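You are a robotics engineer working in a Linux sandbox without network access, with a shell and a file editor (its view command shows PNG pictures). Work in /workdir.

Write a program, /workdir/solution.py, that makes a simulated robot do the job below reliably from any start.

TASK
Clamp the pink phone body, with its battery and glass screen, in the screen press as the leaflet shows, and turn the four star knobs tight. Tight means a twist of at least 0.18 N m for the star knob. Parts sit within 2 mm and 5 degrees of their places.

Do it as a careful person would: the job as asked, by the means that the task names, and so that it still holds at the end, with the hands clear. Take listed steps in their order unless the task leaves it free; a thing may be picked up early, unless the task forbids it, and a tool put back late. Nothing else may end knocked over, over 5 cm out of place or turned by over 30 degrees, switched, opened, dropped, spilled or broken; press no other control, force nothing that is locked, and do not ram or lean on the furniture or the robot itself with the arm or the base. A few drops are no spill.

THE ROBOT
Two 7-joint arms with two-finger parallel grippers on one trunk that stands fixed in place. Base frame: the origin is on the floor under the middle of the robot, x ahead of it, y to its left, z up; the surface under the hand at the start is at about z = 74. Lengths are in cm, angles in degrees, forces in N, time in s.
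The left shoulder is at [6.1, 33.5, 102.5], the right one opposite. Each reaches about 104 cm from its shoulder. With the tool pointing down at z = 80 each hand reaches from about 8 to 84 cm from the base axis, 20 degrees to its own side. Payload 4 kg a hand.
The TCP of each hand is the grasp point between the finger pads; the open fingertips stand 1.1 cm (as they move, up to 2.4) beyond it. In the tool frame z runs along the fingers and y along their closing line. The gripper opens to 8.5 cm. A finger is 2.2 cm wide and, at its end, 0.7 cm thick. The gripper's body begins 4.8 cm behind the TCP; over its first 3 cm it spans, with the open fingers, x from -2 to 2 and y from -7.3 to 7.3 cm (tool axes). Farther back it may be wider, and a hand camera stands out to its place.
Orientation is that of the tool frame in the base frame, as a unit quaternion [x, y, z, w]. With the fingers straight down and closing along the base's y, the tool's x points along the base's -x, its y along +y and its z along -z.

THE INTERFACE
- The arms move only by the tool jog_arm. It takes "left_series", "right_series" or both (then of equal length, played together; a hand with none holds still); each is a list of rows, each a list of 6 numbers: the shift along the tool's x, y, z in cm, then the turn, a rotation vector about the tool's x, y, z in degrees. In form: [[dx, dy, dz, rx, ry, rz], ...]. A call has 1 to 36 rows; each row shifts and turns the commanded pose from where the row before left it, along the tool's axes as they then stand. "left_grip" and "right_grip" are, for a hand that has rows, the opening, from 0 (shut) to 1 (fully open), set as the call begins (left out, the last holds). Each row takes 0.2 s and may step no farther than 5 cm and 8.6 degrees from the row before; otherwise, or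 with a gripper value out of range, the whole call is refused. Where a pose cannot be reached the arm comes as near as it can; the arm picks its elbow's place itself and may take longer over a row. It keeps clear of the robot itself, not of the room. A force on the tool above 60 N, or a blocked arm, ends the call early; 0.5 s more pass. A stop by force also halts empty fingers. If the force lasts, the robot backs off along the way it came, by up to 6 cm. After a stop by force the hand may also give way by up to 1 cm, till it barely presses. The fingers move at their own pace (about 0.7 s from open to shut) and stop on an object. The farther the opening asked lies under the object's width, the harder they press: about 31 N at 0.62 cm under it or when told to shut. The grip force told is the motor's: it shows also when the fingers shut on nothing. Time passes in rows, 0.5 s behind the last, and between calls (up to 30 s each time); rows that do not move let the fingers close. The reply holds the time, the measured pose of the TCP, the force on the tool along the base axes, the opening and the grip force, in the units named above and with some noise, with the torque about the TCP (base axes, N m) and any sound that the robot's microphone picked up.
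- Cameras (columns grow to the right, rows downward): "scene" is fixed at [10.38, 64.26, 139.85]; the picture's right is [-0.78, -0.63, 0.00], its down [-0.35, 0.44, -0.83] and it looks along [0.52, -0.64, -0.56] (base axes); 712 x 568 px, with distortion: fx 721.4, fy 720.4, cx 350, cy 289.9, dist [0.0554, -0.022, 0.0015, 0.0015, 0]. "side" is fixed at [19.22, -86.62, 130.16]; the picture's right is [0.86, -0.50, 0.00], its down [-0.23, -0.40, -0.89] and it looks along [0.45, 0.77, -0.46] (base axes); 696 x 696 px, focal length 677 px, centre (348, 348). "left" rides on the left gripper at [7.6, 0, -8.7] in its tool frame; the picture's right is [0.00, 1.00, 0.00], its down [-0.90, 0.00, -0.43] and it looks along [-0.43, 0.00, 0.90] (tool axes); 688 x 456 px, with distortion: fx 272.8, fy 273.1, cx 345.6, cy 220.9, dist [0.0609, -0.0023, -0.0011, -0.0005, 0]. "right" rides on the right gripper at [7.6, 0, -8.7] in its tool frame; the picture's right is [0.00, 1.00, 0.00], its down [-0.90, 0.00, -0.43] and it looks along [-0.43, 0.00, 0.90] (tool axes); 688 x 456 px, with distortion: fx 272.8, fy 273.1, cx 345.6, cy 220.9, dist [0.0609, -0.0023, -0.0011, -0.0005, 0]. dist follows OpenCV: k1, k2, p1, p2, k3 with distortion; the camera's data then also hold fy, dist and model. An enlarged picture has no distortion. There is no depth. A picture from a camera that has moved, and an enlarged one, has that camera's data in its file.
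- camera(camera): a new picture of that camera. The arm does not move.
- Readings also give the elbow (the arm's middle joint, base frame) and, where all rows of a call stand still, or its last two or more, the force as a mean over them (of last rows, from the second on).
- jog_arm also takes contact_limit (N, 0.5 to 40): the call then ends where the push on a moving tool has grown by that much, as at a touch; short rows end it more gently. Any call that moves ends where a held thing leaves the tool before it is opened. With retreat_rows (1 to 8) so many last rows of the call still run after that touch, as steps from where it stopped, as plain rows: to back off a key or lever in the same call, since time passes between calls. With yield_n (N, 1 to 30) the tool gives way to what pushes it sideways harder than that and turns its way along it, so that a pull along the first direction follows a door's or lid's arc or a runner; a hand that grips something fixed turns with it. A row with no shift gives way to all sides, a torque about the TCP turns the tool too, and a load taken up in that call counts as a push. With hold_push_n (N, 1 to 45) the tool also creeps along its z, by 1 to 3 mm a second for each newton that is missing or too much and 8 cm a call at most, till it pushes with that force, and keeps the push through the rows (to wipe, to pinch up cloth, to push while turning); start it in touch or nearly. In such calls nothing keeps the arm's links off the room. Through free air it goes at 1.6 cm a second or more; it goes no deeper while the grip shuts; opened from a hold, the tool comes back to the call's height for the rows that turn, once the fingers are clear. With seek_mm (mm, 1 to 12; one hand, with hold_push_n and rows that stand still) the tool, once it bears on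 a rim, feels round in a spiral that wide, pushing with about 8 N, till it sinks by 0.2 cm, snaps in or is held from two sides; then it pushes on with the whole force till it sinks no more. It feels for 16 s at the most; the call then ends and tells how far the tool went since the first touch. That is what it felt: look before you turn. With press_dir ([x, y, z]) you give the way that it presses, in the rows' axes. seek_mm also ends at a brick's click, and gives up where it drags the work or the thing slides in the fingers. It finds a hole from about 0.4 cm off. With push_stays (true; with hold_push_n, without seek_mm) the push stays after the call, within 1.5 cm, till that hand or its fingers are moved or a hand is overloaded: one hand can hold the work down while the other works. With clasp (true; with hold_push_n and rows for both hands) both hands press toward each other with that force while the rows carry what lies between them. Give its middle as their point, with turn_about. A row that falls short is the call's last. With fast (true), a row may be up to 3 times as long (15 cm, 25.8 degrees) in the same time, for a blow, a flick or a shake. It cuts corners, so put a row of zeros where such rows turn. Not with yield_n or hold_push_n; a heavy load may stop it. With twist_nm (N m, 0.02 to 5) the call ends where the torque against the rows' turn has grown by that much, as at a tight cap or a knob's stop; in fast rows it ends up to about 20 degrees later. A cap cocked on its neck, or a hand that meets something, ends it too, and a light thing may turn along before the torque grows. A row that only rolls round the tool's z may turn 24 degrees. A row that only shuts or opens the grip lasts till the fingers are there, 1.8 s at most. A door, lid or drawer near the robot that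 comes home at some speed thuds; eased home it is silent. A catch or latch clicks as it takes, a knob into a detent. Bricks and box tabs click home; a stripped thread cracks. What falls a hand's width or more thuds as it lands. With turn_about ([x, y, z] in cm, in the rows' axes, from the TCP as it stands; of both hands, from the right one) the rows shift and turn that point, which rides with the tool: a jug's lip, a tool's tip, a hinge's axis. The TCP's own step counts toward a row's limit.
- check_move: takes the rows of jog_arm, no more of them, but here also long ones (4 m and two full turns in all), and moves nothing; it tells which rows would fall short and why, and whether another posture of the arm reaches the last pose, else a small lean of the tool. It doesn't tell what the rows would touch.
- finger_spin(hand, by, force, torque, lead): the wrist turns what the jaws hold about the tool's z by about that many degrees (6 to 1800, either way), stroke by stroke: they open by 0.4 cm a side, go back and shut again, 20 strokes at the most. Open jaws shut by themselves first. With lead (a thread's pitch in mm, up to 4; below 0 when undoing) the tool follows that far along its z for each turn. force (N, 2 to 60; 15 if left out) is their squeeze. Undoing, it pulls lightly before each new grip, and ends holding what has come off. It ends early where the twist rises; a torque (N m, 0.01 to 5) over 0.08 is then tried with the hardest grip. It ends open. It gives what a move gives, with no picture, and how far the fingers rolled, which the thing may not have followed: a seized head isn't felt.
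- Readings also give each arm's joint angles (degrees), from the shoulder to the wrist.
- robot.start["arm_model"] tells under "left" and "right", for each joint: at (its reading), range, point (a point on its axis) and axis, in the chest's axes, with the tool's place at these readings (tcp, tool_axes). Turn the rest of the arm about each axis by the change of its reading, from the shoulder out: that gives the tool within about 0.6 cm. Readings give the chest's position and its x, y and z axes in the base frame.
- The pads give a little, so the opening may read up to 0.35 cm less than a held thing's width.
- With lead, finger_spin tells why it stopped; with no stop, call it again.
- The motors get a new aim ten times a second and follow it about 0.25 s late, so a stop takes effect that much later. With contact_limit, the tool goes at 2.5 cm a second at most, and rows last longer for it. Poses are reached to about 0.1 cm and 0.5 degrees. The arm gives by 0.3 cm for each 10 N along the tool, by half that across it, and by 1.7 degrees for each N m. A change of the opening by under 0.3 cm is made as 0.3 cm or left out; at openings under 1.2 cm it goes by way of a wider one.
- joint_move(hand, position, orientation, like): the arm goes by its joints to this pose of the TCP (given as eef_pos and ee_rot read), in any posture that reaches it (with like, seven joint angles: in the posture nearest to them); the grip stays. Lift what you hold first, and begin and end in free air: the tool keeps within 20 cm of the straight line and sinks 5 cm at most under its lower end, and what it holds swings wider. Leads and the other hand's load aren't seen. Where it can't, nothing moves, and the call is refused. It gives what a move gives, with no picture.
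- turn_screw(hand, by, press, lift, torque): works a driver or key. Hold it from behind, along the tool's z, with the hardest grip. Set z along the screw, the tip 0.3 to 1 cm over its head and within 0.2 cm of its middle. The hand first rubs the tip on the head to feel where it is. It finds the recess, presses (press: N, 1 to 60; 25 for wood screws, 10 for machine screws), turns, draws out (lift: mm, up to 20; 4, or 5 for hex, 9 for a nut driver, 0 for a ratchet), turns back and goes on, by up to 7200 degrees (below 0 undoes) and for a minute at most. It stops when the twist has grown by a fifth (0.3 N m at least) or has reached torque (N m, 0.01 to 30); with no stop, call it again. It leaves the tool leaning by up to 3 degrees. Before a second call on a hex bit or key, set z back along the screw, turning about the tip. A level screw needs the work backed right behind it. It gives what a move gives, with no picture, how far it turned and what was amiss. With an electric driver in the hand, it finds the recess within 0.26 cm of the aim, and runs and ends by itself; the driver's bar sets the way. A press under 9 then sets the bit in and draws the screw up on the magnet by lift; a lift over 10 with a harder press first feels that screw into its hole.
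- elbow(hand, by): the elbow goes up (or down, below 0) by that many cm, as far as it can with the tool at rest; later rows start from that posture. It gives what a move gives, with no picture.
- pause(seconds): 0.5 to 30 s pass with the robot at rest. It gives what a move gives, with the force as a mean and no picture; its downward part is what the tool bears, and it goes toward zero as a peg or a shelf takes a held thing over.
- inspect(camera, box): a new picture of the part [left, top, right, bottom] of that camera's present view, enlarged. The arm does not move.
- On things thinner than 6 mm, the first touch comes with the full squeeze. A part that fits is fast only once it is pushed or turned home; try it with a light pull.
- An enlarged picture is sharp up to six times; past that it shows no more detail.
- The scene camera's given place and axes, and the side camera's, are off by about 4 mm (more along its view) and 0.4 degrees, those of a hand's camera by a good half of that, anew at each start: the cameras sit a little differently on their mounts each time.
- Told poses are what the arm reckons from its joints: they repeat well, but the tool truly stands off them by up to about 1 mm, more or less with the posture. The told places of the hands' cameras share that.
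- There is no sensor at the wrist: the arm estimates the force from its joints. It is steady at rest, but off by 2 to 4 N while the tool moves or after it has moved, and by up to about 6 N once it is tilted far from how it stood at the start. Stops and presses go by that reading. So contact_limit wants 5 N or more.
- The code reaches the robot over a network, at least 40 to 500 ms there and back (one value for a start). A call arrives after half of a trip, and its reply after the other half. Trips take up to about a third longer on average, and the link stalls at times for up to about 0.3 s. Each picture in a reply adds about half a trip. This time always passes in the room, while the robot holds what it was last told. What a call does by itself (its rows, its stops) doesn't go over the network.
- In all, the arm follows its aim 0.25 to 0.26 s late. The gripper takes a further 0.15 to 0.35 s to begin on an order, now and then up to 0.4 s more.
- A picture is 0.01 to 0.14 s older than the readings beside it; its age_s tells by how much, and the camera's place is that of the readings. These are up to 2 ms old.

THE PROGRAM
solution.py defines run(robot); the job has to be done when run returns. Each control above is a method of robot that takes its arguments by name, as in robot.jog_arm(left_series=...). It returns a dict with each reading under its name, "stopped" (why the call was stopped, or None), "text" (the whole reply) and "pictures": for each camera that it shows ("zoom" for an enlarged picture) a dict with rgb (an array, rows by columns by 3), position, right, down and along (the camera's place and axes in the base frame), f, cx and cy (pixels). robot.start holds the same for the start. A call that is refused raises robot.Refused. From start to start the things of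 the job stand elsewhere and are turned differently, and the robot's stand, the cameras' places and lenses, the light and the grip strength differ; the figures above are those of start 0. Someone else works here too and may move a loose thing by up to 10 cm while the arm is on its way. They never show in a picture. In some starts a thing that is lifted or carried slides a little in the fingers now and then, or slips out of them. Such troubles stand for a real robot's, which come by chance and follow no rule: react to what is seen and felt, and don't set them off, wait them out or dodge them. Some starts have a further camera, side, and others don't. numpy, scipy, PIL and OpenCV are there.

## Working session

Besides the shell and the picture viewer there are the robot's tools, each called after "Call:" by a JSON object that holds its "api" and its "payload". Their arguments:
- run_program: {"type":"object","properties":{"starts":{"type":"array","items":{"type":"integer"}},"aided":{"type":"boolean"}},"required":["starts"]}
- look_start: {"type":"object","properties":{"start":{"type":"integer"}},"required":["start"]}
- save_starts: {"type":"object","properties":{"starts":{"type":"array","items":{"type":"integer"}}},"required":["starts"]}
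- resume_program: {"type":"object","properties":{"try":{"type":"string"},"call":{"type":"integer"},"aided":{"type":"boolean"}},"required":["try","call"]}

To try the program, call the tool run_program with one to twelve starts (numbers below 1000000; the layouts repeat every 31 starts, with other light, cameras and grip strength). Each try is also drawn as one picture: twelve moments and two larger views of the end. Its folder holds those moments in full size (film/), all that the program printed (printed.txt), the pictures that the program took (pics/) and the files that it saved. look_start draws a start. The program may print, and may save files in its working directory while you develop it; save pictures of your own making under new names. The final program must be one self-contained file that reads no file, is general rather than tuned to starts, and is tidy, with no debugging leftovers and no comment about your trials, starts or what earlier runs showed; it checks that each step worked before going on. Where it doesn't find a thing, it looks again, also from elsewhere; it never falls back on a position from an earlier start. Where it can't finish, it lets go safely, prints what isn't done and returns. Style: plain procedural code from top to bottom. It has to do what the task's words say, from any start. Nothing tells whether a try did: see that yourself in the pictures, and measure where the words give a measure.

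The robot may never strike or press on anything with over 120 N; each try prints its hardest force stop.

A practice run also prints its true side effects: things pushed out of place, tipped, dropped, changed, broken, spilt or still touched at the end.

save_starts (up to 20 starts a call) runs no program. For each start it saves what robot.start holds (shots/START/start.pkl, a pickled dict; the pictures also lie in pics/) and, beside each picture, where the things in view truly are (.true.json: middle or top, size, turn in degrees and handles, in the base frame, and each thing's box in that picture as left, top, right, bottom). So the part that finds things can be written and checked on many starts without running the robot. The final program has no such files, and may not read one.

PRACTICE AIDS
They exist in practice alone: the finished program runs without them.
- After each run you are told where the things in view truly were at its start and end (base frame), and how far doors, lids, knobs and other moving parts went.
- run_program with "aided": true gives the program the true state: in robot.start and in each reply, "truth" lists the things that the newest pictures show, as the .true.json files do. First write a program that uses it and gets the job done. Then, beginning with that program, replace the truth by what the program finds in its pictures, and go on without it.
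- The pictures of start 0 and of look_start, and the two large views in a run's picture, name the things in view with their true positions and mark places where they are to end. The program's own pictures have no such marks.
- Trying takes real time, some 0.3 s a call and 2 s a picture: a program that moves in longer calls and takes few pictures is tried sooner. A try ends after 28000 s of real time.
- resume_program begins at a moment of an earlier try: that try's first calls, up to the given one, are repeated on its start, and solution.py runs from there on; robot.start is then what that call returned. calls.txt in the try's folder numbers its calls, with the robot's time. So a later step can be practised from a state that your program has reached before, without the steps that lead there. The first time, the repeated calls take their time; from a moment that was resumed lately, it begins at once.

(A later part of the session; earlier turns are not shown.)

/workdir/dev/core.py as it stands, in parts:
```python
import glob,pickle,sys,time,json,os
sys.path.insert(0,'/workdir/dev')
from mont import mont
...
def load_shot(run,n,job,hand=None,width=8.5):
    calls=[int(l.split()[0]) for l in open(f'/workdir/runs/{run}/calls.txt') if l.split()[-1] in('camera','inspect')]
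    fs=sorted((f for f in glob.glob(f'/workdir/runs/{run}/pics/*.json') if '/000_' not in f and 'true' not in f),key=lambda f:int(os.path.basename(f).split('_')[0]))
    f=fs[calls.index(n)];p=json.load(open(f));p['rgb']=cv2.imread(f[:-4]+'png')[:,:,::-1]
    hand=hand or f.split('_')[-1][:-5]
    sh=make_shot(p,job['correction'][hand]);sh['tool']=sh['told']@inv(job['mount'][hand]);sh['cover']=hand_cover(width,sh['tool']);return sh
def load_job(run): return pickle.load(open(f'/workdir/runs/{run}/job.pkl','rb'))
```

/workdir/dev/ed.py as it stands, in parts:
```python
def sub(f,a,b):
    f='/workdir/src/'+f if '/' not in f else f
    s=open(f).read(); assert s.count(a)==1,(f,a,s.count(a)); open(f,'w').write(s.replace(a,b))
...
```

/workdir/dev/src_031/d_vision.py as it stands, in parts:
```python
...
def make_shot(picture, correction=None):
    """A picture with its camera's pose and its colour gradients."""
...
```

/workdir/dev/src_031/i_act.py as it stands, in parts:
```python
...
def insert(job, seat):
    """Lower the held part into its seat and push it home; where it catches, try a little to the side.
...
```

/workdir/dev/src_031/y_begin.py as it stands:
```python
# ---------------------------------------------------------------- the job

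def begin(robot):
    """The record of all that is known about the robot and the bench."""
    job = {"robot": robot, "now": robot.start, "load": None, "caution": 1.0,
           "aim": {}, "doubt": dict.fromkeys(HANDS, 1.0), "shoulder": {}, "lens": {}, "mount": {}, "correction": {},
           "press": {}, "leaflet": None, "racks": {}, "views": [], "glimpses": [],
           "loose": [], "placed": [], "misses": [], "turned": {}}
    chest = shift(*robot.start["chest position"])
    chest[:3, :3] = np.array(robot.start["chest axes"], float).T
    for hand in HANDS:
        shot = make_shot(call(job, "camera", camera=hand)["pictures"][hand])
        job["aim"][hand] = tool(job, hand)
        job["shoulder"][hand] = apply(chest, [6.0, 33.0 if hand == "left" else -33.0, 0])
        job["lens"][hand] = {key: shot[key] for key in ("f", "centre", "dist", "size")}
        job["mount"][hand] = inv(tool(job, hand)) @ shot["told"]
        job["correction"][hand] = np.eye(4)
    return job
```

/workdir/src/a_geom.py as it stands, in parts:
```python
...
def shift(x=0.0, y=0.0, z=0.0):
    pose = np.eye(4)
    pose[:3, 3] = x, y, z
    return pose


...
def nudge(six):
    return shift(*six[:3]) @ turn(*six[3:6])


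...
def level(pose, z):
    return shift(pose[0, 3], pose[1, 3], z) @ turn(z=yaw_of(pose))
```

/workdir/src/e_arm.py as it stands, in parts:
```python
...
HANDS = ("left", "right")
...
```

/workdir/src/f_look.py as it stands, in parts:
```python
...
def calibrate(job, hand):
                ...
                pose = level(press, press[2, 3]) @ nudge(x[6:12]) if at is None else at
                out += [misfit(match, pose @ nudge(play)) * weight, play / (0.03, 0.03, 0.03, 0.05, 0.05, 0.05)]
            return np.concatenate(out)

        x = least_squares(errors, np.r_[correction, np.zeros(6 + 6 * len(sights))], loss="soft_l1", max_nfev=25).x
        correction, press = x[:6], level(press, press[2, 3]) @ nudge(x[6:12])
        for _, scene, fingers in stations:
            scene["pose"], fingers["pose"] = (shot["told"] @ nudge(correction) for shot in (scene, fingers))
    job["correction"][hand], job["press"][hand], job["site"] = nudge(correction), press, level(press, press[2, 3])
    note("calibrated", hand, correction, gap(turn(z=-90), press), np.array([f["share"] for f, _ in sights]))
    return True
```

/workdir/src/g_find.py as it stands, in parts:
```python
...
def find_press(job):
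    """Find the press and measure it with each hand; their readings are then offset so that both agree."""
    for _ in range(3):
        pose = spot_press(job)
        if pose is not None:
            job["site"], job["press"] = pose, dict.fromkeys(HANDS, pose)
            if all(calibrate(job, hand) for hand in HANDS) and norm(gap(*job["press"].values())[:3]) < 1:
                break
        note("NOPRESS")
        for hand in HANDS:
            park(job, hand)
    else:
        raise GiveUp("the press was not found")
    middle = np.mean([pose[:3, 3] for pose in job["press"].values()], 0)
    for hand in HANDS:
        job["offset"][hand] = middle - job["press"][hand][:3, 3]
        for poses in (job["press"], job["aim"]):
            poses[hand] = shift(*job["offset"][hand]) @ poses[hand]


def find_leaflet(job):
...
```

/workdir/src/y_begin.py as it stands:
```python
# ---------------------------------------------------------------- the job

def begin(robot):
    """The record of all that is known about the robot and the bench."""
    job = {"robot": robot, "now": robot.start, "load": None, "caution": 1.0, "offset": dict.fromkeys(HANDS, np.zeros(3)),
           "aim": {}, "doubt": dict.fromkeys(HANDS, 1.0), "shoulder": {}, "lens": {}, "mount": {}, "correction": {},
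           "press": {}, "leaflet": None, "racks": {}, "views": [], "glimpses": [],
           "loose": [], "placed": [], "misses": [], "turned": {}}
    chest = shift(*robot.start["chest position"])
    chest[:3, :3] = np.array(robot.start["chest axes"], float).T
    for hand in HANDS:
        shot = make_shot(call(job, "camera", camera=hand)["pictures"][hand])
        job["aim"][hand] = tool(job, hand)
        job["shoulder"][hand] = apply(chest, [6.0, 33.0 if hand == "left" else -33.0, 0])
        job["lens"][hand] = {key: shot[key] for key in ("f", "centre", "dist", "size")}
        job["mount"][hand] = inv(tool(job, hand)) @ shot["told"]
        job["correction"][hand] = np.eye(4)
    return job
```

```bash
cd /workdir; cat > /tmp/e.py <<'E'
import sys; sys.path.insert(0,'/workdir/dev')
from ed import *
sub('g_find.py','''            poses[hand] = shift(*job["offset"][hand]) @ poses[hand]
''','''            poses[hand] = shift(*job["offset"][hand]) @ poses[hand]
    job["site"] = level(job["press"]["left"], middle[2])
''')
sub('f_look.py','''    job["correction"][hand], job["press"][hand], job["site"] = nudge(correction), press, level(press, press[2, 3])''','''    job["correction"][hand], job["press"][hand] = nudge(correction), press''')
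sub('y_begin.py','''    job = {"robot": robot, "now": robot.start, "load": None, "caution": 1.0, "offset": dict.fromkeys(HANDS, np.zeros(3)),
           "aim": {}, "doubt": dict.fromkeys(HANDS, 1.0), "shoulder": {}, "lens": {}, "mount": {}, "correction": {},
''','''    job = {"robot": robot, "now": robot.start, "load": None, "caution": 1.0,
           "aim": {}, "doubt": dict.fromkeys(HANDS, 1.0), "offset": dict.fromkeys(HANDS, np.zeros(3)),
           "shoulder": {}, "lens": {}, "mount": {}, "correction": {},
''')
sub('/workdir/dev/core.py',"def load_job(run): return pickle.load(open(f'/workdir/runs/{run}/job.pkl','rb'))","def load_job(run): return dict({'offset':dict.fromkeys(HANDS,np.zeros(3))},**pickle.load(open(f'/workdir/runs/{run}/job.pkl','rb')))")
sub('/workdir/dev/core.py',"    sh=make_shot(p,","    p['position']=p['position']+job.get('offset',{}).get(hand,np.zeros(3))\n    sh=make_shot(p,")
E
python /tmp/e.py; python dev/build.py; nproc; df -h /workdir | tail -1
```

```text
2
/dev/vda        252G  9.2G   72G  12% /
```

Call:
{"api": "run_program", "payload": {"starts": [25,53,54,55,57,62,63,64,65,66,67,68]}}

```text
start 25: the program ran to its end; ended at 1606 s after 919 calls; force stops 0; side effects: none; picture: runs/033_start25/film.png
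truly, at the start (base frame, cm): corner guide middle [73.6, -7.1, 75.2], turned -67.0 degrees; corner guide middle [75.6, -33.7, 75.2], turned 140.0 degrees; corner guide middle [72.8, -13.0, 75.2], turned -75.0 degrees; corner guide middle [49.6, -31.9, 75.2], turned 41.0 degrees; pink phone body middle [42.9, 19.0, 75.3], turned -28.0 degrees; slim battery middle [38.7, 11.1, 75.2], turned -28.0 degrees; glass screen middle [67.2, 22.1, 75.1], turned -18.0 degrees; foam pad middle [64.3, 13.6, 75.3], turned -18.0 degrees; pressure plate middle [66.8, -25.2, 74.5], turned -89.0 degrees; cross bar middle [89.3, -36.3, 74.5], turned 29.0 degrees; cross bar middle [56.6, -32.4, 74.5], turned 160.0 degrees; star knob middle [67.7, -44.2, 75.0], turned 34.0 degrees; star knob middle [46.1, -40.2, 75.0], turned 43.0 degrees; star knob middle [55.9, -20.4, 75.0], turned -90.0 degrees; star knob middle [41.1, -15.1, 75.0], turned 17.0 degrees; press base middle [60.5, -5.0, 76.9], turned -90.0 degrees
truly, at the end (base frame, cm): corner guide middle [57.8, 0.9, 76.6], turned 90.0 degrees; corner guide middle [57.8, -11.0, 76.6], turned 180.0 degrees; corner guide middle [63.2, -11.0, 76.6], turned -90.0 degrees; corner guide middle [63.2, 0.9, 76.6], turned 0.0 degrees; pink phone body middle [60.6, -5.1, 75.9], turned -90.0 degrees; slim battery middle [60.6, -3.9, 76.1], turned -90.0 degrees; glass screen middle [60.6, -5.1, 76.4], turned -90.0 degrees; foam pad middle [60.6, -5.0, 76.9], turned -90.0 degrees; pressure plate middle [60.6, -5.0, 77.7], turned 90.0 degrees; cross bar middle [60.6, -1.4, 78.7], turned -90.0 degrees; cross bar middle [60.4, -8.7, 78.7], turned 90.0 degrees; star knob middle [65.3, -1.4, 80.2], turned -96.0 degrees; star knob middle [65.3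, -8.6, 80.2], turned -101.0 degrees; star knob middle [55.7, -8.6, 80.2], turned 140.0 degrees; star knob middle [55.7, -1.4, 80.2], turned -103.0 degrees; yellow lead middle [40.8, 44.0, 74.2]
Done: the phone is clamped and the four star knobs are tight.
[8 23s] POSTURE right [-16.3, 13.5, 2.9, 102.9, -0.8, 63.8, -108.5]; [295 466s] AGAIN plate; [742 1392s] ROUND [43. 42. 40. 44.] [0.18 0.13 0.11 0.16]; [830 1498s] ROUND [20. 21. 22. 29.] [0.37 0.37 0.35 0.52]; [918 1602s] ROUND [ 7. 12. 10.  2.] [0.38 0.61 0.51 0.43]; [919 1606s] END cpu 70 real 1958

start 53: the program ran to its end; ended at 1770 s after 996 calls; force stops 0; side effects: none; picture: runs/033_start53/film.png
truly, at the start (base frame, cm): corner guide middle [79.6, 19.5, 75.2], turned 131.0 degrees; corner guide middle [83.5, -8.3, 75.2], turned 77.0 degrees; corner guide middle [46.3, 22.4, 75.2], turned -128.0 degrees; corner guide middle [37.8, -2.4, 75.2], turned 60.0 degrees; pink phone body middle [51.7, 39.7, 75.3], turned 14.0 degrees; slim battery middle [53.9, 31.0, 75.2], turned 14.0 degrees; glass screen middle [71.3, 41.3, 75.1], turned 19.0 degrees; foam pad middle [74.3, 32.8, 75.3], turned 19.0 degrees; pressure plate middle [49.4, -20.8, 74.5], turned -57.0 degrees; cross bar middle [49.6, 5.4, 74.5], turned -138.0 degrees; cross bar middle [65.9, -7.2, 74.5], turned -171.0 degrees; star knob middle [68.2, -16.4, 75.0], turned 100.0 degrees; star knob middle [57.3, -3.9, 75.0], turned -76.0 degrees; star knob middle [58.7, -11.5, 75.0], turned 105.0 degrees; star knob middle [73.7, -5.4, 75.0], turned 113.0 degrees; purple cell middle [57.4, -31.5, 77.6], turned -90.0 degrees
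truly, at the end (base frame, cm): corner guide middle [68.2, 9.0, 76.6], turned -90.0 degrees; corner guide middle [68.2, 20.9, 76.6], turned 0.0 degrees; corner guide middle [62.8, 9.0, 76.6], turned 179.0 degrees; corner guide middle [62.9, 21.0, 76.6], turned 90.0 degrees; pink phone body middle [65.6, 14.9, 75.9], turned -90.0 degrees; slim battery middle [65.6, 16.1, 76.1], turned -90.0 degrees; glass screen middle [65.6, 14.9, 76.4], turned -90.0 degrees; foam pad middle [65.5, 15.1, 76.9], turned -91.0 degrees; pressure plate middle [65.5, 14.9, 77.7], turned -90.0 degrees; cross bar middle [65.5, 18.6, 78.7], turned -90.0 degrees; cross bar middle [65.6, 11.3, 78.7], turned -90.0 degrees; star knob middle [60.7, 11.4, 80.2], turned -45.0 degrees; star knob middle [70.3, 11.4, 80.2], turned 138.0 degrees; star knob middle [70.3, 18.6, 80.2], turned -115.0 degrees; star knob middle [60.7, 18.6, 80.2], turned -44.0 degrees; purple cell middle [57.4, -43.5, 77.6], turned -90.0 degrees
Done: the phone is clamped and the four star knobs are tight.
[703 1389s] ROUND [45. 45. 45. 45.] [ 0.07 -0.04 -0.05  0.05]; [795 1508s] ROUND [46. 45. 45. 45.] [-0.02  0.02  0.02  0.  ]; [903 1647s] ROUND [81.  2.  2.  2.] [0.15 0.4  0.42 0.42]; [995 1766s] ROUND [0. 1. 2. 1.] [0.45 0.38 0.43 0.35]; [996 1770s] END cpu 55 real 2109

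start 54: the program ran to its end; ended at 1604 s after 944 calls; force stops 0; side effects: none; picture: runs/033_start54/film.png
truly, at the start (base frame, cm): corner guide middle [47.5, 15.3, 75.2], turned -23.0 degrees; corner guide middle [50.3, 3.0, 75.2], turned 77.0 degrees; corner guide middle [44.6, 9.4, 75.2], turned -63.0 degrees; corner guide middle [49.3, -16.4, 75.2], turned 71.0 degrees; pink phone body middle [44.6, 37.5, 75.3], turned -9.0 degrees; slim battery middle [43.2, 28.6, 75.2], turned -9.0 degrees; glass screen middle [68.7, 46.9, 75.1], turned -20.0 degrees; foam pad middle [65.6, 38.4, 75.3], turned -20.0 degrees; pressure plate middle [44.9, -4.1, 74.5], turned 175.0 degrees; cross bar middle [58.9, -9.2, 74.5], turned 57.0 degrees; cross bar middle [79.0, -13.0, 74.5], turned 78.0 degrees; star knob middle [43.1, -17.7, 75.0], turned 108.0 degrees; star knob middle [68.5, -8.5, 75.0], turned -179.0 degrees; star knob middle [74.3, 26.0, 75.0], turned -36.0 degrees; star knob middle [67.7, 0.8, 75.0], turned -115.0 degrees; parts rest middle [43.9, 33.0, 74.5], turned -99.0 degrees
truly, at the end (base frame, cm): corner guide middle [63.3, 21.0, 76.6], turned 0.0 degrees; corner guide middle [57.9, 21.0, 76.6], turned 90.0 degrees; corner guide middle [63.2, 9.1, 76.6], turned -90.0 degrees; corner guide middle [57.9, 9.1, 76.6], turned 180.0 degrees; pink phone body middle [60.5, 15.0, 75.9], turned -90.0 degrees; slim battery middle [60.6, 16.2, 76.1], turned -90.0 degrees; glass screen middle [60.5, 15.0, 76.4], turned -90.0 degrees; foam pad middle [60.5, 15.0, 76.9], turned 90.0 degrees; pressure plate middle [60.6, 15.0, 77.7], turned 90.0 degrees; cross bar middle [60.6, 18.6, 78.7], turned 90.0 degrees; cross bar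 middle [60.5, 11.4, 78.7], turned 90.0 degrees; star knob middle [65.4, 18.6, 80.2], turned -14.0 degrees; star knob middle [55.8, 18.7, 80.2], turned 35.0 degrees; star knob middle [65.4, 11.4, 80.2], turned 101.0 degrees; star knob middle [55.8, 11.5, 80.2], turned 98.0 degrees; purple cell middle [52.4, -43.5, 77.6], turned -90.0 degrees
Done: the phone is clamped and the four star knobs are tight.
[122 186s] MISSED guide; [123 188s] AGAIN guide; [220 340s] MISSED battery; [221 342s] AGAIN battery; [306 474s] MISSED foam; [307 476s] AGAIN foam; [767 1397s] ROUND [44. 41. 43. 44.] [0.19 0.13 0.22 0.13]; [855 1499s] ROUND [17. 19. 19. 29.] [0.41 0.43 0.44 0.49]; [943 1600s] ROUND [6. 6. 5. 1.] [0.37 0.39 0.34 0.37]; [944 1604s] END cpu 89 real 1909

start 55: the program ran to its end; ended at 1337 s after 814 calls; force stops 0; side effects: none; picture: runs/033_start55/film.png
truly, at the start (base frame, cm): corner guide middle [46.6, 2.2, 75.2], turned 1.0 degrees; corner guide middle [48.6, 9.8, 75.2], turned 153.0 degrees; corner guide middle [67.4, -24.5, 75.2], turned -44.0 degrees; corner guide middle [58.1, -33.4, 75.2], turned -167.0 degrees; pink phone body middle [53.2, 26.8, 75.3], turned -10.0 degrees; slim battery middle [51.7, 17.9, 75.2], turned -10.0 degrees; glass screen middle [67.9, 25.3, 75.1], turned -10.0 degrees; foam pad middle [66.5, 16.5, 75.3], turned -10.0 degrees; pressure plate middle [46.2, -28.4, 74.5], turned 9.0 degrees; cross bar middle [40.0, 0.2, 74.5], turned 28.0 degrees; cross bar middle [71.6, -32.6, 74.5], turned 87.0 degrees; star knob middle [73.1, -17.8, 75.0], turned -58.0 degrees; star knob middle [71.7, -10.7, 75.0], turned 93.0 degrees; star knob middle [73.9, 8.8, 75.0], turned -178.0 degrees; star knob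 middle [38.2, -9.3, 75.0], turned -95.0 degrees; parts rest middle [52.5, 22.4, 74.5], turned -100.0 degrees
truly, at the end (base frame, cm): corner guide middle [63.2, 6.0, 76.6], turned 0.0 degrees; corner guide middle [57.9, -6.0, 76.6], turned 180.0 degrees; corner guide middle [63.2, -6.0, 76.6], turned -90.0 degrees; corner guide middle [57.8, 6.0, 76.6], turned 90.0 degrees; pink phone body middle [60.6, 0.1, 75.9], turned -90.0 degrees; slim battery middle [60.6, 1.2, 76.1], turned -90.0 degrees; glass screen middle [60.5, -0.1, 76.4], turned -90.0 degrees; foam pad middle [60.5, 0.0, 76.9], turned -90.0 degrees; pressure plate middle [60.5, 0.0, 77.7], turned 90.0 degrees; cross bar middle [60.6, 3.6, 78.7], turned 90.0 degrees; cross bar middle [60.6, -3.6, 78.7], turned 89.0 degrees; star knob middle [65.3, -3.6, 80.2], turned 156.0 degrees; star knob middle [55.7, -3.6, 80.2], turned -18.0 degrees; star knob middle [55.7, 3.6, 80.2], turned 41.0 degrees; star knob middle [65.3, 3.6, 80.2], turned 162.0 degrees; purple cell middle [52.4, -46.5, 77.6], turned -90.0 degrees
Done: the phone is clamped and the four star knobs are tight.
[96 136s] MISSED guide; [97 137s] AGAIN guide; [725 1241s] ROUND [44. 42. 42. 37.] [0.14 0.23 0.26 0.16]; [813 1333s] ROUND [15. 14. 17. 19.] [0.41 0.37 0.39 0.38]; [814 1337s] END cpu 67 real 1607

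start 57: the program ran to its end; ended at 1453 s after 949 calls; force stops 0; side effects: none; picture: runs/033_start57/film.png
truly, at the start (base frame, cm): corner guide middle [46.9, 2.2, 75.2], turned -7.0 degrees; corner guide middle [54.5, -2.6, 75.2], turned 28.0 degrees; corner guide middle [45.9, 17.6, 75.2], turned 167.0 degrees; corner guide middle [46.3, -6.6, 75.2], turned -38.0 degrees; pink phone body middle [58.2, 39.0, 75.3], turned 5.0 degrees; slim battery middle [59.1, 30.0, 75.2], turned 5.0 degrees; glass screen middle [73.3, 39.0, 75.1], turned -8.0 degrees; foam pad middle [72.2, 30.1, 75.3], turned -8.0 degrees; pressure plate middle [63.4, -18.2, 74.5], turned 94.0 degrees; cross bar middle [75.0, 0.5, 74.5], turned -179.0 degrees; cross bar middle [75.1, -23.4, 74.5], turned -95.0 degrees; star knob middle [54.1, 9.7, 75.0], turned 79.0 degrees; star knob middle [69.7, -6.9, 75.0], turned -104.0 degrees; star knob middle [57.2, -29.4, 75.0], turned -144.0 degrees; star knob middle [85.7, -18.9, 75.0], turned -146.0 degrees; parts rest middle [58.7, 34.5, 74.5], turned -85.0 degrees
truly, at the end (base frame, cm): corner guide middle [68.2, 4.0, 76.6], turned -90.0 degrees; corner guide middle [62.9, 16.0, 76.6], turned 89.0 degrees; corner guide middle [62.8, 4.0, 76.6], turned 180.0 degrees; corner guide middle [68.2, 15.9, 76.6], turned 0.0 degrees; pink phone body middle [65.5, 10.0, 75.9], turned -90.0 degrees; slim battery middle [65.6, 11.2, 76.1], turned -90.0 degrees; glass screen middle [65.4, 10.0, 76.4], turned -90.0 degrees; foam pad middle [65.4, 9.9, 76.9], turned -90.0 degrees; pressure plate middle [65.5, 9.9, 77.7], turned 90.0 degrees; cross bar middle [65.5, 13.7, 78.7], turned 90.0 degrees; cross bar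 middle [65.5, 6.3, 78.7], turned -90.0 degrees; star knob middle [70.3, 13.6, 80.2], turned -65.0 degrees; star knob middle [60.7, 13.6, 80.2], turned 106.0 degrees; star knob middle [60.7, 6.4, 80.2], turned 109.0 degrees; star knob middle [70.3, 6.4, 80.2], turned 110.0 degrees; purple cell middle [57.4, -44.5, 77.6], turned -90.0 degrees
Done: the phone is clamped and the four star knobs are tight.
[8 17s] POSTURE left [-19.1, 13.3, -0.5, 103.2, 0.2, 63.3, 110.7]; [289 386s] MISSED plate; [290 388s] AGAIN plate; [313 432s] ASIDE plate [49.49 -4.   73.95] 0 0.0; [764 1269s] ROUND [37. 38. 37. 40.] [0.15 0.19 0.17 0.19]; [856 1359s] ROUND [18. 15. 17. 16.] [0.33 0.32 0.35 0.3 ]; [948 1449s] ROUND [1. 3. 3. 2.] [0.37 0.23 0.29 0.28]; [949 1453s] END cpu 71 real 1788

start 62: the program ran to its end; ended at 1346 s after 827 calls; force stops 0; side effects: none; picture: runs/033_start62/film.png
truly, at the start (base frame, cm): corner guide middle [84.9, -25.9, 75.2], turned -129.0 degrees; corner guide middle [75.4, 3.4, 75.2], turned 148.0 degrees; corner guide middle [72.1, -11.4, 75.2], turned 104.0 degrees; corner guide middle [49.2, -25.5, 75.2], turned 4.0 degrees; pink phone body middle [42.9, 14.2, 75.3], turned 25.0 degrees; slim battery middle [46.6, 6.0, 75.2], turned 25.0 degrees; glass screen middle [65.5, 28.4, 75.1], turned -8.0 degrees; foam pad middle [64.3, 19.5, 75.3], turned -8.0 degrees; pressure plate middle [57.4, -20.0, 74.5], turned -81.0 degrees; cross bar middle [69.1, -26.4, 74.5], turned -89.0 degrees; cross bar middle [85.5, -37.1, 74.5], turned -4.0 degrees; star knob middle [71.9, 10.3, 75.0], turned 109.0 degrees; star knob middle [56.1, -35.0, 75.0], turned 80.0 degrees; star knob middle [44.8, -16.8, 75.0], turned 60.0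 degrees; star knob middle [71.6, -20.3, 75.0], turned 20.0 degrees; purple cell middle [52.4, -46.5, 77.6], turned -90.0 degrees
truly, at the end (base frame, cm): corner guide middle [63.2, -6.0, 76.6], turned -90.0 degrees; corner guide middle [57.9, -6.0, 76.6], turned 180.0 degrees; corner guide middle [57.9, 6.0, 76.6], turned 90.0 degrees; corner guide middle [63.2, 6.0, 76.6], turned 0.0 degrees; pink phone body middle [60.6, 0.0, 75.9], turned -90.0 degrees; slim battery middle [60.7, 1.2, 76.1], turned -90.0 degrees; glass screen middle [60.6, -0.1, 76.4], turned -90.0 degrees; foam pad middle [60.6, 0.0, 76.9], turned -90.0 degrees; pressure plate middle [60.5, 0.1, 77.7], turned -90.0 degrees; cross bar middle [60.6, -3.6, 78.7], turned -90.0 degrees; cross bar middle [60.6, 3.6, 78.7], turned -90.0 degrees; star knob middle [55.8, 3.6, 80.2], turned -82.0 degrees; star knob middle [55.7, -3.6, 80.2], turned -20.0 degrees; star knob middle [65.4, 3.6, 80.2], turned -79.0 degrees; star knob middle [65.3, -3.6, 80.2], turned -84.0 degrees; purple cell middle [52.4, -46.5, 77.6], turned -90.0 degrees
Done: the phone is clamped and the four star knobs are tight.
[338 467s] MISSED bar; [339 469s] AGAIN bar; [738 1253s] ROUND [43. 42. 42. 36.] [0.26 0.26 0.14 0.16]; [826 1342s] ROUND [15. 17. 18. 21.] [0.45 0.48 0.39 0.43]; [827 1346s] END cpu 69 real 1641

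start 63: the program ran to its end; ended at 1429 s after 939 calls; force stops 0; side effects: none; picture: runs/033_start63/film.png
truly, at the start (base frame, cm): corner guide middle [53.7, -10.8, 75.2], turned 179.0 degrees; corner guide middle [45.3, -12.1, 75.2], turned -110.0 degrees; corner guide middle [55.6, -16.6, 75.2], turned -104.0 degrees; corner guide middle [70.1, -28.5, 75.2], turned -87.0 degrees; pink phone body middle [50.8, 22.3, 75.3], turned 1.0 degrees; slim battery middle [51.0, 13.3, 75.2], turned 1.0 degrees; glass screen middle [71.1, 23.0, 75.1], turned 19.0 degrees; foam pad middle [74.1, 14.5, 75.3], turned 19.0 degrees; pressure plate middle [46.4, -39.2, 74.5], turned 137.0 degrees; cross bar middle [75.5, -20.4, 74.5], turned -100.0 degrees; cross bar middle [60.2, -24.6, 74.5], turned 44.0 degrees; star knob middle [68.0, -39.8, 75.0], turned 141.0 degrees; star knob middle [51.9, -0.2, 75.0], turned -50.0 degrees; star knob middle [83.2, -26.3, 75.0], turned -123.0 degrees; star knob middle [93.6, -32.6, 75.0], turned -26.0 degrees; parts rest middle [50.9, 17.8, 74.5], turned -89.0 degrees
truly, at the end (base frame, cm): corner guide middle [62.8, -11.0, 76.6], turned 180.0 degrees; corner guide middle [62.9, 0.9, 76.6], turned 90.0 degrees; corner guide middle [68.2, 1.0, 76.6], turned 0.0 degrees; corner guide middle [68.2, -11.0, 76.6], turned -90.0 degrees; pink phone body middle [65.6, -5.1, 75.9], turned -90.0 degrees; slim battery middle [65.6, -3.9, 76.1], turned -90.0 degrees; glass screen middle [65.5, -5.1, 76.4], turned -90.0 degrees; foam pad middle [65.5, -5.0, 76.9], turned -90.0 degrees; pressure plate middle [65.6, -5.0, 77.7], turned -90.0 degrees; cross bar middle [65.5, -8.6, 78.7], turned -90.0 degrees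; cross bar middle [65.6, -1.4, 78.7], turned 90.0 degrees; star knob middle [60.7, -8.6, 80.2], turned 41.0 degrees; star knob middle [70.3, -8.6, 80.2], turned 148.0 degrees; star knob middle [60.7, -1.4, 80.2], turned 101.0 degrees; star knob middle [70.3, -1.4, 80.2], turned -153.0 degrees; yellow lead middle [45.8, 44.0, 74.2]
Done: the phone is clamped and the four star knobs are tight.
[90 110s] AGAIN guide; [754 1241s] ROUND [45. 36. 37. 40.] [0.   0.05 0.15 0.15]; [846 1332s] ROUND [18. 15. 24. 11.] [0.31 0.3  0.22 0.27]; [938 1425s] ROUND [5. 1. 1. 1.] [0.28 0.3  0.23 0.3 ]; [939 1429s] END cpu 63 real 1855

start 64: the program ran to its end; ended at 1631 s after 1091 calls; force stops 0; side effects: none; picture: runs/033_start64/film.png
truly, at the start (base frame, cm): corner guide middle [45.1, 15.2, 75.2], turned -165.0 degrees; corner guide middle [53.7, 16.9, 75.2], turned -45.0 degrees; corner guide middle [75.6, 18.4, 75.2], turned 59.0 degrees; corner guide middle [51.0, -9.8, 75.2], turned -170.0 degrees; pink phone body middle [51.1, 37.1, 75.3], turned 36.0 degrees; slim battery middle [56.4, 29.8, 75.2], turned 36.0 degrees; glass screen middle [69.1, 35.1, 75.1], turned -1.0 degrees; foam pad middle [69.0, 26.1, 75.3], turned -1.0 degrees; pressure plate middle [57.6, -23.0, 74.5], turned 52.0 degrees; cross bar middle [61.9, -6.2, 74.5], turned -92.0 degrees; cross bar middle [94.3, -19.0, 74.5], turned 49.0 degrees; star knob middle [44.9, -4.0, 75.0], turned -175.0 degrees; star knob middle [77.4, -1.0, 75.0], turned 52.0 degrees; star knob middle [67.6, -20.6, 75.0], turned -123.0 degrees; star knob middle [83.6, -32.4, 75.0], turned -151.0 degrees; parts rest middle [53.8, 33.5, 74.5], turned -54.0 degrees
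truly, at the end (base frame, cm): corner guide middle [68.2, 4.0, 76.6], turned -90.0 degrees; corner guide middle [68.2, 16.0, 76.6], turned 0.0 degrees; corner guide middle [62.9, 16.0, 76.6], turned 89.0 degrees; corner guide middle [62.8, 4.0, 76.6], turned 180.0 degrees; pink phone body middle [65.6, 9.9, 75.9], turned -90.0 degrees; slim battery middle [65.7, 11.1, 76.1], turned -90.0 degrees; glass screen middle [65.4, 10.0, 76.4], turned -90.0 degrees; foam pad middle [65.5, 10.0, 76.9], turned -90.0 degrees; pressure plate middle [65.5, 10.0, 77.7], turned 90.0 degrees; cross bar middle [65.6, 13.6, 78.7], turned -90.0 degrees; cross bar middle [65.6, 6.4, 78.7], turned 90.0 degrees; star knob middle [60.7, 6.4, 80.2], turned 35.0 degrees; star knob middle [70.3, 6.4, 80.2], turned -84.0 degrees; star knob middle [70.3, 13.6, 80.2], turned 102.0 degrees; star knob middle [60.7, 13.6, 80.2], turned 100.0 degrees; purple cell middle [57.4, -44.5, 77.6], turned -90.0 degrees
Done: the phone is clamped and the four star knobs are tight.
[83 104s] RETRY guide [0. 0.]; [286 360s] MISSED foam; [287 362s] AGAIN foam; [308 394s] MISSED foam; [309 396s] AGAIN foam; [346 447s] PRESSING foam; [414 548s] MISSED bar; [415 549s] AGAIN bar; [464 630s] MISSED bar; [465 631s] AGAIN bar; [914 1464s] ROUND [42. 39. 40. 38.] [0.22 0.17 0.19 0.22]; [1002 1545s] ROUND [19. 23. 24. 24.] [0.45 0.46 0.35 0.36]; [1090 1627s] ROUND [8. 7. 9. 8.] [0.33 0.45 0.34 0.36]; [1091 1631s] END cpu 117 real 1973

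start 65: the program ran to its end; ended at 1484 s after 932 calls; force stops 0; side effects: none; picture: runs/033_start65/film.png
truly, at the start (base frame, cm): corner guide middle [53.0, -3.2, 75.2], turned -74.0 degrees; corner guide middle [78.1, -31.4, 75.2], turned -11.0 degrees; corner guide middle [78.8, -9.1, 75.2], turned -152.0 degrees; corner guide middle [66.7, -14.0, 75.2], turned 49.0 degrees; pink phone body middle [59.0, 28.1, 75.3], turned 13.0 degrees; slim battery middle [61.0, 19.4, 75.2], turned 13.0 degrees; glass screen middle [75.0, 24.8, 75.1], turned 0.0 degrees; foam pad middle [75.0, 15.8, 75.3], turned 0.0 degrees; pressure plate middle [45.3, -32.4, 74.5], turned 166.0 degrees; cross bar middle [53.7, -18.9, 74.5], turned 14.0 degrees; cross bar middle [71.4, -25.1, 74.5], turned -88.0 degrees; star knob middle [70.5, -33.9, 75.0], turned 72.0 degrees; star knob middle [57.4, -31.9, 75.0], turned -146.0 degrees; star knob middle [74.6, -18.5, 75.0], turned 12.0 degrees; star knob middle [87.6, -26.8, 75.0], turned 139.0 degrees; purple cell middle [57.4, -46.5, 77.6], turned -90.0 degrees
truly, at the end (base frame, cm): corner guide middle [68.5, -5.7, 76.6], turned -89.0 degrees; corner guide middle [63.2, -5.9, 76.6], turned -179.0 degrees; corner guide middle [68.3, 6.2, 76.6], turned 1.0 degrees; corner guide middle [63.0, 6.1, 76.6], turned 91.0 degrees; pink phone body middle [65.7, 0.2, 75.9], turned -89.0 degrees; slim battery middle [65.8, 1.4, 76.1], turned -89.0 degrees; glass screen middle [65.7, 0.2, 76.4], turned -89.0 degrees; foam pad middle [65.7, 0.3, 76.9], turned -89.0 degrees; pressure plate middle [65.7, 0.2, 77.7], turned -89.0 degrees; cross bar middle [65.7, 3.7, 78.7], turned 91.0 degrees; cross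 bar middle [65.8, -3.5, 78.7], turned -89.0 degrees; star knob middle [70.6, -3.4, 80.2], turned -27.0 degrees; star knob middle [61.0, -3.5, 80.2], turned 97.0 degrees; star knob middle [60.9, 3.7, 80.2], turned -137.0 degrees; star knob middle [70.5, 3.8, 80.2], turned -17.0 degrees; yellow lead middle [45.8, 49.0, 74.2]
Done: the phone is clamped and the four star knobs are tight.
[743 1270s] ROUND [37. 36. 37. 36.] [0.19 0.17 0.17 0.22]; [837 1375s] ROUND [21. 18. 23. 22.] [0.32 0.42 0.27 0.37]; [931 1480s] ROUND [2. 4. 1. 2.] [0.34 0.33 0.35 0.36]; [932 1484s] END cpu 60 real 1836

start 66: the program ran to its end; ended at 1647 s after 975 calls; force stops 0; side effects: none; picture: runs/033_start66/film.png
truly, at the start (base frame, cm): corner guide middle [47.9, 8.3, 75.2], turned 40.0 degrees; corner guide middle [91.8, -26.5, 75.2], turned -134.0 degrees; corner guide middle [52.1, -12.6, 75.2], turned -29.0 degrees; corner guide middle [61.9, -10.5, 75.2], turned 67.0 degrees; pink phone body middle [51.6, 33.0, 75.3], turned 13.0 degrees; slim battery middle [53.6, 24.2, 75.2], turned 13.0 degrees; glass screen middle [68.1, 37.6, 75.1], turned 11.0 degrees; foam pad middle [69.9, 28.8, 75.3], turned 11.0 degrees; pressure plate middle [52.6, -19.9, 74.5], turned 171.0 degrees; cross bar middle [47.0, -1.5, 74.5], turned 118.0 degrees; cross bar middle [78.3, 10.9, 74.5], turned -25.0 degrees; star knob middle [78.3, 0.9, 75.0], turned 94.0 degrees; star knob middle [73.1, -13.2, 75.0], turned 23.0 degrees; star knob middle [70.1, -22.8, 75.0], turned 114.0 degrees; star knob middle [79.9, -5.8, 75.0], turned -131.0 degrees; parts rest middle [52.6, 28.6, 74.5], turned -77.0 degrees
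truly, at the end (base frame, cm): corner guide middle [68.1, -1.0, 76.6], turned -90.0 degrees; corner guide middle [62.8, -1.0, 76.6], turned 180.0 degrees; corner guide middle [68.2, 10.9, 76.6], turned 0.0 degrees; corner guide middle [62.8, 10.9, 76.6], turned 90.0 degrees; pink phone body middle [65.6, 4.9, 75.9], turned -90.0 degrees; slim battery middle [65.6, 6.1, 76.1], turned -90.0 degrees; glass screen middle [65.5, 4.9, 76.4], turned -90.0 degrees; foam pad middle [65.4, 4.9, 76.9], turned -90.0 degrees; pressure plate middle [65.5, 4.9, 77.7], turned 90.0 degrees; cross bar middle [65.5, 1.4, 78.7], turned 89.0 degrees; cross bar middle [65.4, 8.6, 78.7], turned -90.0 degrees; star knob middle [70.3, 8.6, 80.2], turned -80.0 degrees; star knob middle [60.7, 8.6, 80.2], turned -83.0 degrees; star knob middle [60.7, 1.4, 80.2], turned -27.0 degrees; star knob middle [70.3, 1.4, 80.2], turned 11.0 degrees; purple cell middle [57.4, -45.5, 77.6], turned -90.0 degrees
Done: the phone is clamped and the four star knobs are tight.
[353 525s] AGAIN bar; [790 1436s] ROUND [44. 45. 45. 43.] [0.1  0.09 0.15 0.14]; [882 1540s] ROUND [18. 19. 32. 20.] [0.42 0.41 0.31 0.37]; [974 1644s] ROUND [ 7.  5. 15.  6.] [0.35 0.33 0.41 0.47]; [975 1647s] END cpu 77 real 2020

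start 67: the program ran to its end; ended at 1360 s after 953 calls; force stops 0; side effects: none; picture: runs/033_start67/film.png
truly, at the start (base frame, cm): corner guide middle [41.6, -25.4, 75.2], turned -6.0 degrees; corner guide middle [40.9, 5.9, 75.2], turned 179.0 degrees; corner guide middle [73.5, -18.4, 75.2], turned 69.0 degrees; corner guide middle [49.5, 1.6, 75.2], turned -164.0 degrees; pink phone body middle [42.4, 30.2, 75.3], turned 14.0 degrees; slim battery middle [44.6, 21.5, 75.2], turned 14.0 degrees; glass screen middle [69.5, 40.0, 75.1], turned -2.0 degrees; foam pad middle [69.2, 31.0, 75.3], turned -2.0 degrees; pressure plate middle [64.0, -23.5, 74.5], turned -67.0 degrees; cross bar middle [72.7, 18.7, 74.5], turned -15.0 degrees; cross bar middle [82.8, -19.0, 74.5], turned 155.0 degrees; star knob middle [58.6, -10.0, 75.0], turned 122.0 degrees; star knob middle [43.1, -14.8, 75.0], turned -162.0 degrees; star knob middle [72.9, -2.4, 75.0], turned -99.0 degrees; star knob middle [46.1, -24.4, 75.0], turned -98.0 degrees; parts rest middle [43.5, 25.9, 74.5], turned -76.0 degrees
truly, at the end (base frame, cm): corner guide middle [63.2, 15.9, 76.6], turned 0.0 degrees; corner guide middle [63.2, 4.0, 76.6], turned -90.0 degrees; corner guide middle [57.9, 15.9, 76.6], turned 90.0 degrees; corner guide middle [57.9, 4.0, 76.6], turned 180.0 degrees; pink phone body middle [60.6, 9.9, 75.9], turned -90.0 degrees; slim battery middle [60.6, 11.0, 76.1], turned -90.0 degrees; glass screen middle [60.5, 9.9, 76.4], turned -90.0 degrees; foam pad middle [60.5, 10.0, 76.9], turned -90.0 degrees; pressure plate middle [60.6, 9.9, 77.7], turned 90.0 degrees; cross bar middle [60.6, 13.5, 78.7], turned -90.0 degrees; cross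 bar middle [60.5, 6.3, 78.7], turned 90.0 degrees; star knob middle [55.7, 6.4, 80.2], turned -13.0 degrees; star knob middle [65.3, 6.4, 80.2], turned 104.0 degrees; star knob middle [55.7, 13.6, 80.2], turned 97.0 degrees; star knob middle [65.3, 13.6, 80.2], turned 170.0 degrees; purple cell middle [52.4, -44.5, 77.6], turned -90.0 degrees
Done: the phone is clamped and the four star knobs are tight.
[135 171s] RETRY guide [0. 0.]; [145 179s] RETRY guide [0. 0.]; [155 186s] RETRY guide [0. 0.]; [165 194s] RETRY guide [0. 0.]; [175 201s] RETRY guide [0. 0.]; [315 378s] MISSED foam; [316 379s] AGAIN foam; [775 1194s] ROUND [38. 40. 38. 42.] [0.13 0.16 0.14 0.13]; [863 1276s] ROUND [20. 15. 21. 22.] [0.41 0.37 0.34 0.32]; [952 1357s] ROUND [3. 3. 3. 1.] [0.31 0.33 0.36 0.31]; [953 1360s] END cpu 69 real 1728

start 68: the program ran to its end; ended at 1341 s after 910 calls; force stops 0; side effects: none; picture: runs/033_start68/film.png
truly, at the start (base frame, cm): corner guide middle [49.0, 11.0, 75.2], turned -125.0 degrees; corner guide middle [57.2, -5.5, 75.2], turned 114.0 degrees; corner guide middle [52.2, 1.0, 75.2], turned 57.0 degrees; corner guide middle [46.5, 5.0, 75.2], turned 93.0 degrees; pink phone body middle [48.8, 43.0, 75.3], turned 12.0 degrees; slim battery middle [50.8, 34.2, 75.2], turned 12.0 degrees; glass screen middle [71.2, 41.1, 75.1], turned -4.0 degrees; foam pad middle [70.6, 32.1, 75.3], turned -4.0 degrees; pressure plate middle [52.3, -20.3, 74.5], turned 25.0 degrees; cross bar middle [73.5, 20.9, 74.5], turned 142.0 degrees; cross bar middle [81.7, -15.4, 74.5], turned -156.0 degrees; star knob middle [67.5, -11.4, 75.0], turned -52.0 degrees; star knob middle [65.2, -16.5, 75.0], turned 180.0 degrees; star knob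 middle [72.1, 8.8, 75.0], turned 175.0 degrees; star knob middle [71.9, -1.7, 75.0], turned -131.0 degrees; parts rest middle [49.8, 38.6, 74.5], turned -78.0 degrees
truly, at the end (base frame, cm): corner guide middle [63.2, 9.0, 76.6], turned -90.0 degrees; corner guide middle [57.9, 9.0, 76.6], turned -179.0 degrees; corner guide middle [57.8, 20.9, 76.6], turned 90.0 degrees; corner guide middle [63.2, 20.9, 76.6], turned 0.0 degrees; pink phone body middle [60.6, 14.9, 75.9], turned -90.0 degrees; slim battery middle [60.6, 16.1, 76.1], turned -90.0 degrees; glass screen middle [60.5, 14.9, 76.4], turned -90.0 degrees; foam pad middle [60.6, 14.9, 76.9], turned -90.0 degrees; pressure plate middle [60.5, 14.9, 77.7], turned -90.0 degrees; cross bar middle [60.5, 18.5, 78.7], turned 90.0 degrees; cross bar middle [60.5, 11.4, 78.7], turned 90.0 degrees; star knob middle [55.7, 18.5, 80.2], turned 144.0 degrees; star knob middle [55.7, 11.3, 80.2], turned 35.0 degrees; star knob middle [65.3, 18.6, 80.2], turned 33.0 degrees; star knob middle [65.3, 11.4, 80.2], turned 79.0 degrees; purple cell middle [52.4, -43.5, 77.6], turned -90.0 degrees
Done: the phone is clamped and the four star knobs are tight.
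[725 1157s] ROUND [44. 43. 44. 44.] [0.18 0.18 0.16 0.16]; [817 1246s] ROUND [33. 23. 38. 32.] [0.59 0.47 0.5  0.59]; [909 1338s] ROUND [2. 9. 2. 4.] [0.41 0.48 0.5  0.47]; [910 1341s] END cpu 56 real 1682
```

```bash
cd /workdir; cat dev/lg; grep -E "twists|pulled|squeeze|  knob " runs/033_start53/log.txt | cut -c1-140 | head -80
```

```text
#!/bin/bash
# lg run from to
awk -v a=$2 -v b=$3 '{n=substr($1,2)+0; if(n>=a&&n<=b)print}' /workdir/runs/$1/log.txt | sed 's/  */ /g; s/ (.* hand): the / /; s/; the commanded.*//; s/force on the tool changed by as much as was asked/force/; s/\[ /[/g; s/ \]/]/g; s/ [0-9]*s\]/]/; s/-0\. /0 /g; s/0\. /0 /g' | cut -c1-${4:-130}
[376 643s]   pulled [ 0.01 -0.03  0.44] 0.0 [-0.7  2.2 -6.7]
[403 703s]   pulled [ 0.   -0.02  0.46] 0.0 [ 2.4 -0.5 -6.9]
[429 756s]   pulled [ 0.01 -0.03  0.45] 0.0 [ 1.9  0.5 -6.8]
[454 807s]   pulled [0.06 0.   0.44] 0.0 [ -2.2   1.6 -12.1]
[618 1276s]   knob [ 0.01 -0.02  0.03 -0.04  0.19 56.81] 0.94
[626 1288s]   twists [-0.06 -0.04 -0.05 -0.06 -0.08] [ 0.1  -0.04 -0.04  0.07  0.06]
[626 1288s]   squeeze 32.4 2.77
[632 1296s]   twists [-0.02 -0.   -0.17 -0.13 -0.1 ] [-0.11 -0.1  -0.1  -0.11 -0.03]
[633 1296s]   knob [ 0.   -0.02 -0.   -0.1   0.15 11.64] 0.95
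[633 1296s]   pulled up [-3.6  4.8] 45.16 0.07
[641 1306s]   knob [-0.02  0.   -0.   -0.05  0.17 48.65] 0.91
[649 1318s]   twists [-0.09 -0.16 -0.14 -0.23 -0.14] [-0.04 -0.1   0.01  0.14 -0.05]
[649 1318s]   squeeze 32.5 2.77
[655 1325s]   twists [-0.19 -0.11 -0.15 -0.07 -0.02] [-0.    0.01 -0.01  0.05  0.1 ]
[656 1325s]   knob [-0.02 -0.01 -0.01 -0.09  0.12  3.57] 0.92
[656 1325s]   pulled up [ 3.6 -4.8] 45.08 -0.04
[664 1336s]   knob [-0.03 -0.03  0.02 -0.03  0.16 51.16] 0.94
[672 1348s]   twists [-0.07 -0.1  -0.24 -0.09 -0.13] [ 0.04 -0.01 -0.11 -0.05  0.05]
[672 1348s]   squeeze 33.3 2.77
[678 1355s]   twists [-0.15 -0.16  0.   -0.08 -0.16] [-0.05  0.08  0.14  0.07  0.11]
[679 1355s]   knob [-0.03 -0.05  0.01 -0.08  0.11  6.11] 0.93
[679 1355s]   pulled up [3.6 4.8] 45.05 -0.05
[687 1366s]   knob [-0.02 -0.03 -0.   -0.06  0.18 47.9 ] 0.93
[695 1378s]   twists [-0.07  0.03 -0.   -0.19 -0.2 ] [ 0.1  -0.   -0.04  0.01  0.14]
[695 1378s]   squeeze 32.9 2.8
[701 1387s]   twists [-0.14 -0.31 -0.08 -0.19 -0.12] [ 0.1  -0.04 -0.06  0.04  0.03]
[702 1387s]   knob [-0.01 -0.   -0.04 -0.08  0.15  3.21] 0.88
[702 1387s]   pulled up [-3.6 -4.8] 44.69 0.05
[710 1398s]   knob [-0.02 -0.   -0.   -0.1   0.15 11.62] 0.95
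[718 1409s]   twists [-0.18 -0.14 -0.07 -0.12 -0.16] [-0.06  0.01 -0.11 -0.12  0.05]
[718 1409s]   squeeze 32.9 2.77
[724 1416s]   twists [-0.06 -0.1  -0.14 -0.22 -0.1 ] [-0.03  0.04 -0.05 -0.12  0.11]
[725 1416s]   knob [ 0.01  0.   -0.01 -0.09  0.16 26.1 ] 0.95
[725 1416s]   pulled up [-3.6  4.8] 45.53 -0.02
[733 1427s]   knob [-0.03 -0.   -0.02 -0.08  0.13  3.39] 0.91
[741 1439s]   twists [-0.24 -0.18 -0.01 -0.16 -0.24] [-0.    0.09  0.02  0.1  -0.04]
[741 1439s]   squeeze 32.9 2.77
[747 1446s]   twists [-0.11 -0.09 -0.13 -0.23  0.03] [-0.04 -0.08 -0.06 -0.04 -0.11]
[748 1446s]   knob [-0.05 -0.04 -0.03 -0.09  0.14 18.04] 0.94
[748 1446s]   pulled up [ 3.6 -4.8] 45.35 0.02
[756 1457s]   knob [-0.01  0.    0.03 -0.08  0.12  5.89] 0.93
[764 1468s]   twists [-0.18 -0.16 -0.05 -0.17 -0.24] [ 0.06 -0.03 -0.03  0.13  0.04]
[764 1468s]   squeeze 32.8 2.77
[770 1476s]   twists [-0.18 -0.27 -0.19 -0.14 -0.18] [ 0.09  0.07 -0.03 -0.13  0.1 ]
[771 1476s]   knob [-0.01 -0.03  0.01 -0.09  0.12 20.76] 0.95
[771 1476s]   pulled up [3.6 4.8] 45.13 0.02
[779 1486s]   knob [ 0.02  0.   -0.03 -0.07  0.15  3.17] 0.9
[787 1498s]   twists [-0.16 -0.07 -0.11 -0.13 -0.18] [-0.09  0.02  0.02  0.07  0.01]
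[787 1498s]   squeeze 33.0 2.69
[793 1506s]   twists [-0.03 -0.1  -0.17 -0.06 -0.17] [ 0.07  0.02 -0.1   0.   -0.09]
[794 1506s]   knob [ 0.02 -0.   -0.04 -0.07  0.14 17.96] 0.95
[794 1506s]   pulled up [-3.6 -4.8] 45.21 0.0
[802 1516s]   knob [ 0.   -0.   -0.01 -0.09  0.17 26.19] 0.95
[810 1528s]   twists [-0.14 -0.1  -0.01 -0.05 -0.35] [-0.06  0.02  0.14  0.03  0.06]
[810 1528s]   squeeze 32.5 2.77
[816 1536s]   twists [-0.15 -0.08 -0.14 -0.1  -0.1 ] [ 0.07 -0.05 -0.04  0.09  0.12]
[817 1536s]   knob [ 0.01  0.01 -0.03 -0.08  0.18 41.56] 0.92
[817 1536s]   pulled up [-3.6  4.8] 44.63 -0.01
[818 1536s]   knob [-0.    0.01 -0.03 -0.08  0.19 41.26] 0.93
[826 1548s]   twists [-0.09 -0.17 -0.16 -0.09  0.36] [ 0.09 -0.1  -0.05  0.03  0.58]
[826 1548s]   squeeze 34.0 2.8
[832 1556s]   twists [-0.26 -0.21 -0.07 -0.2  -0.2 ] [ 0.03  0.05 -0.1  -0.06 -0.09]
[833 1556s]   knob [-0.   -0.   -0.   -0.07  0.16  5.14] 0.91
[833 1556s]   pulled up [-3.6  4.8] 36.12 0.15
[841 1567s]   knob [-0.03 -0.01 -0.03 -0.09  0.13 17.95] 0.93
[849 1578s]   twists [ 0.31  0.24  0.38 -0.02  0.53] [0.36 0.43 0.22 0.34 0.68]
[849 1578s]   squeeze 31.7 2.77
[855 1585s]   twists [-0.12 -0.1  -0.12 -0.13 -0.17] [ 0.01  0.22 -0.09 -0.03 -0.02]
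[856 1585s]   knob [-0.03 -0.02 -0.02 -0.09  0.14 16.36] 0.94
[856 1585s]   pulled up [ 3.6 -4.8] 1.59 0.4
[864 1596s]   knob [-0.04 -0.03  0.   -0.09  0.13 20.91] 0.95
[872 1608s]   twists [0.17 0.48 0.24 0.1  0.42] [0.58 0.71 0.57 0.19 0.72]
[872 1608s]   squeeze 32.7 2.77
[878 1615s]   twists [-0.25 -0.09 -0.01 -0.14 -0.06] [ 0.1   0.23 -0.02  0.13  0.11]
[879 1615s]   knob [-0.02 -0.03  0.   -0.09  0.13 19.27] 0.96
[879 1615s]   pulled up [3.6 4.8] 1.64 0.42
[887 1626s]   knob [ 0.03 -0.02 -0.04 -0.1   0.17 18.33] 0.95
[895 1638s]   twists [0.24 0.34 0.48 0.16 0.26] [0.4  0.63 0.53 0.29 0.51]
[895 1638s]   squeeze 30.9 2.72
[901 1645s]   twists [-0.24 -0.11 -0.04 -0.22 -0.04] [ 0.04 -0.05  0.14  0.09  0.02]
```

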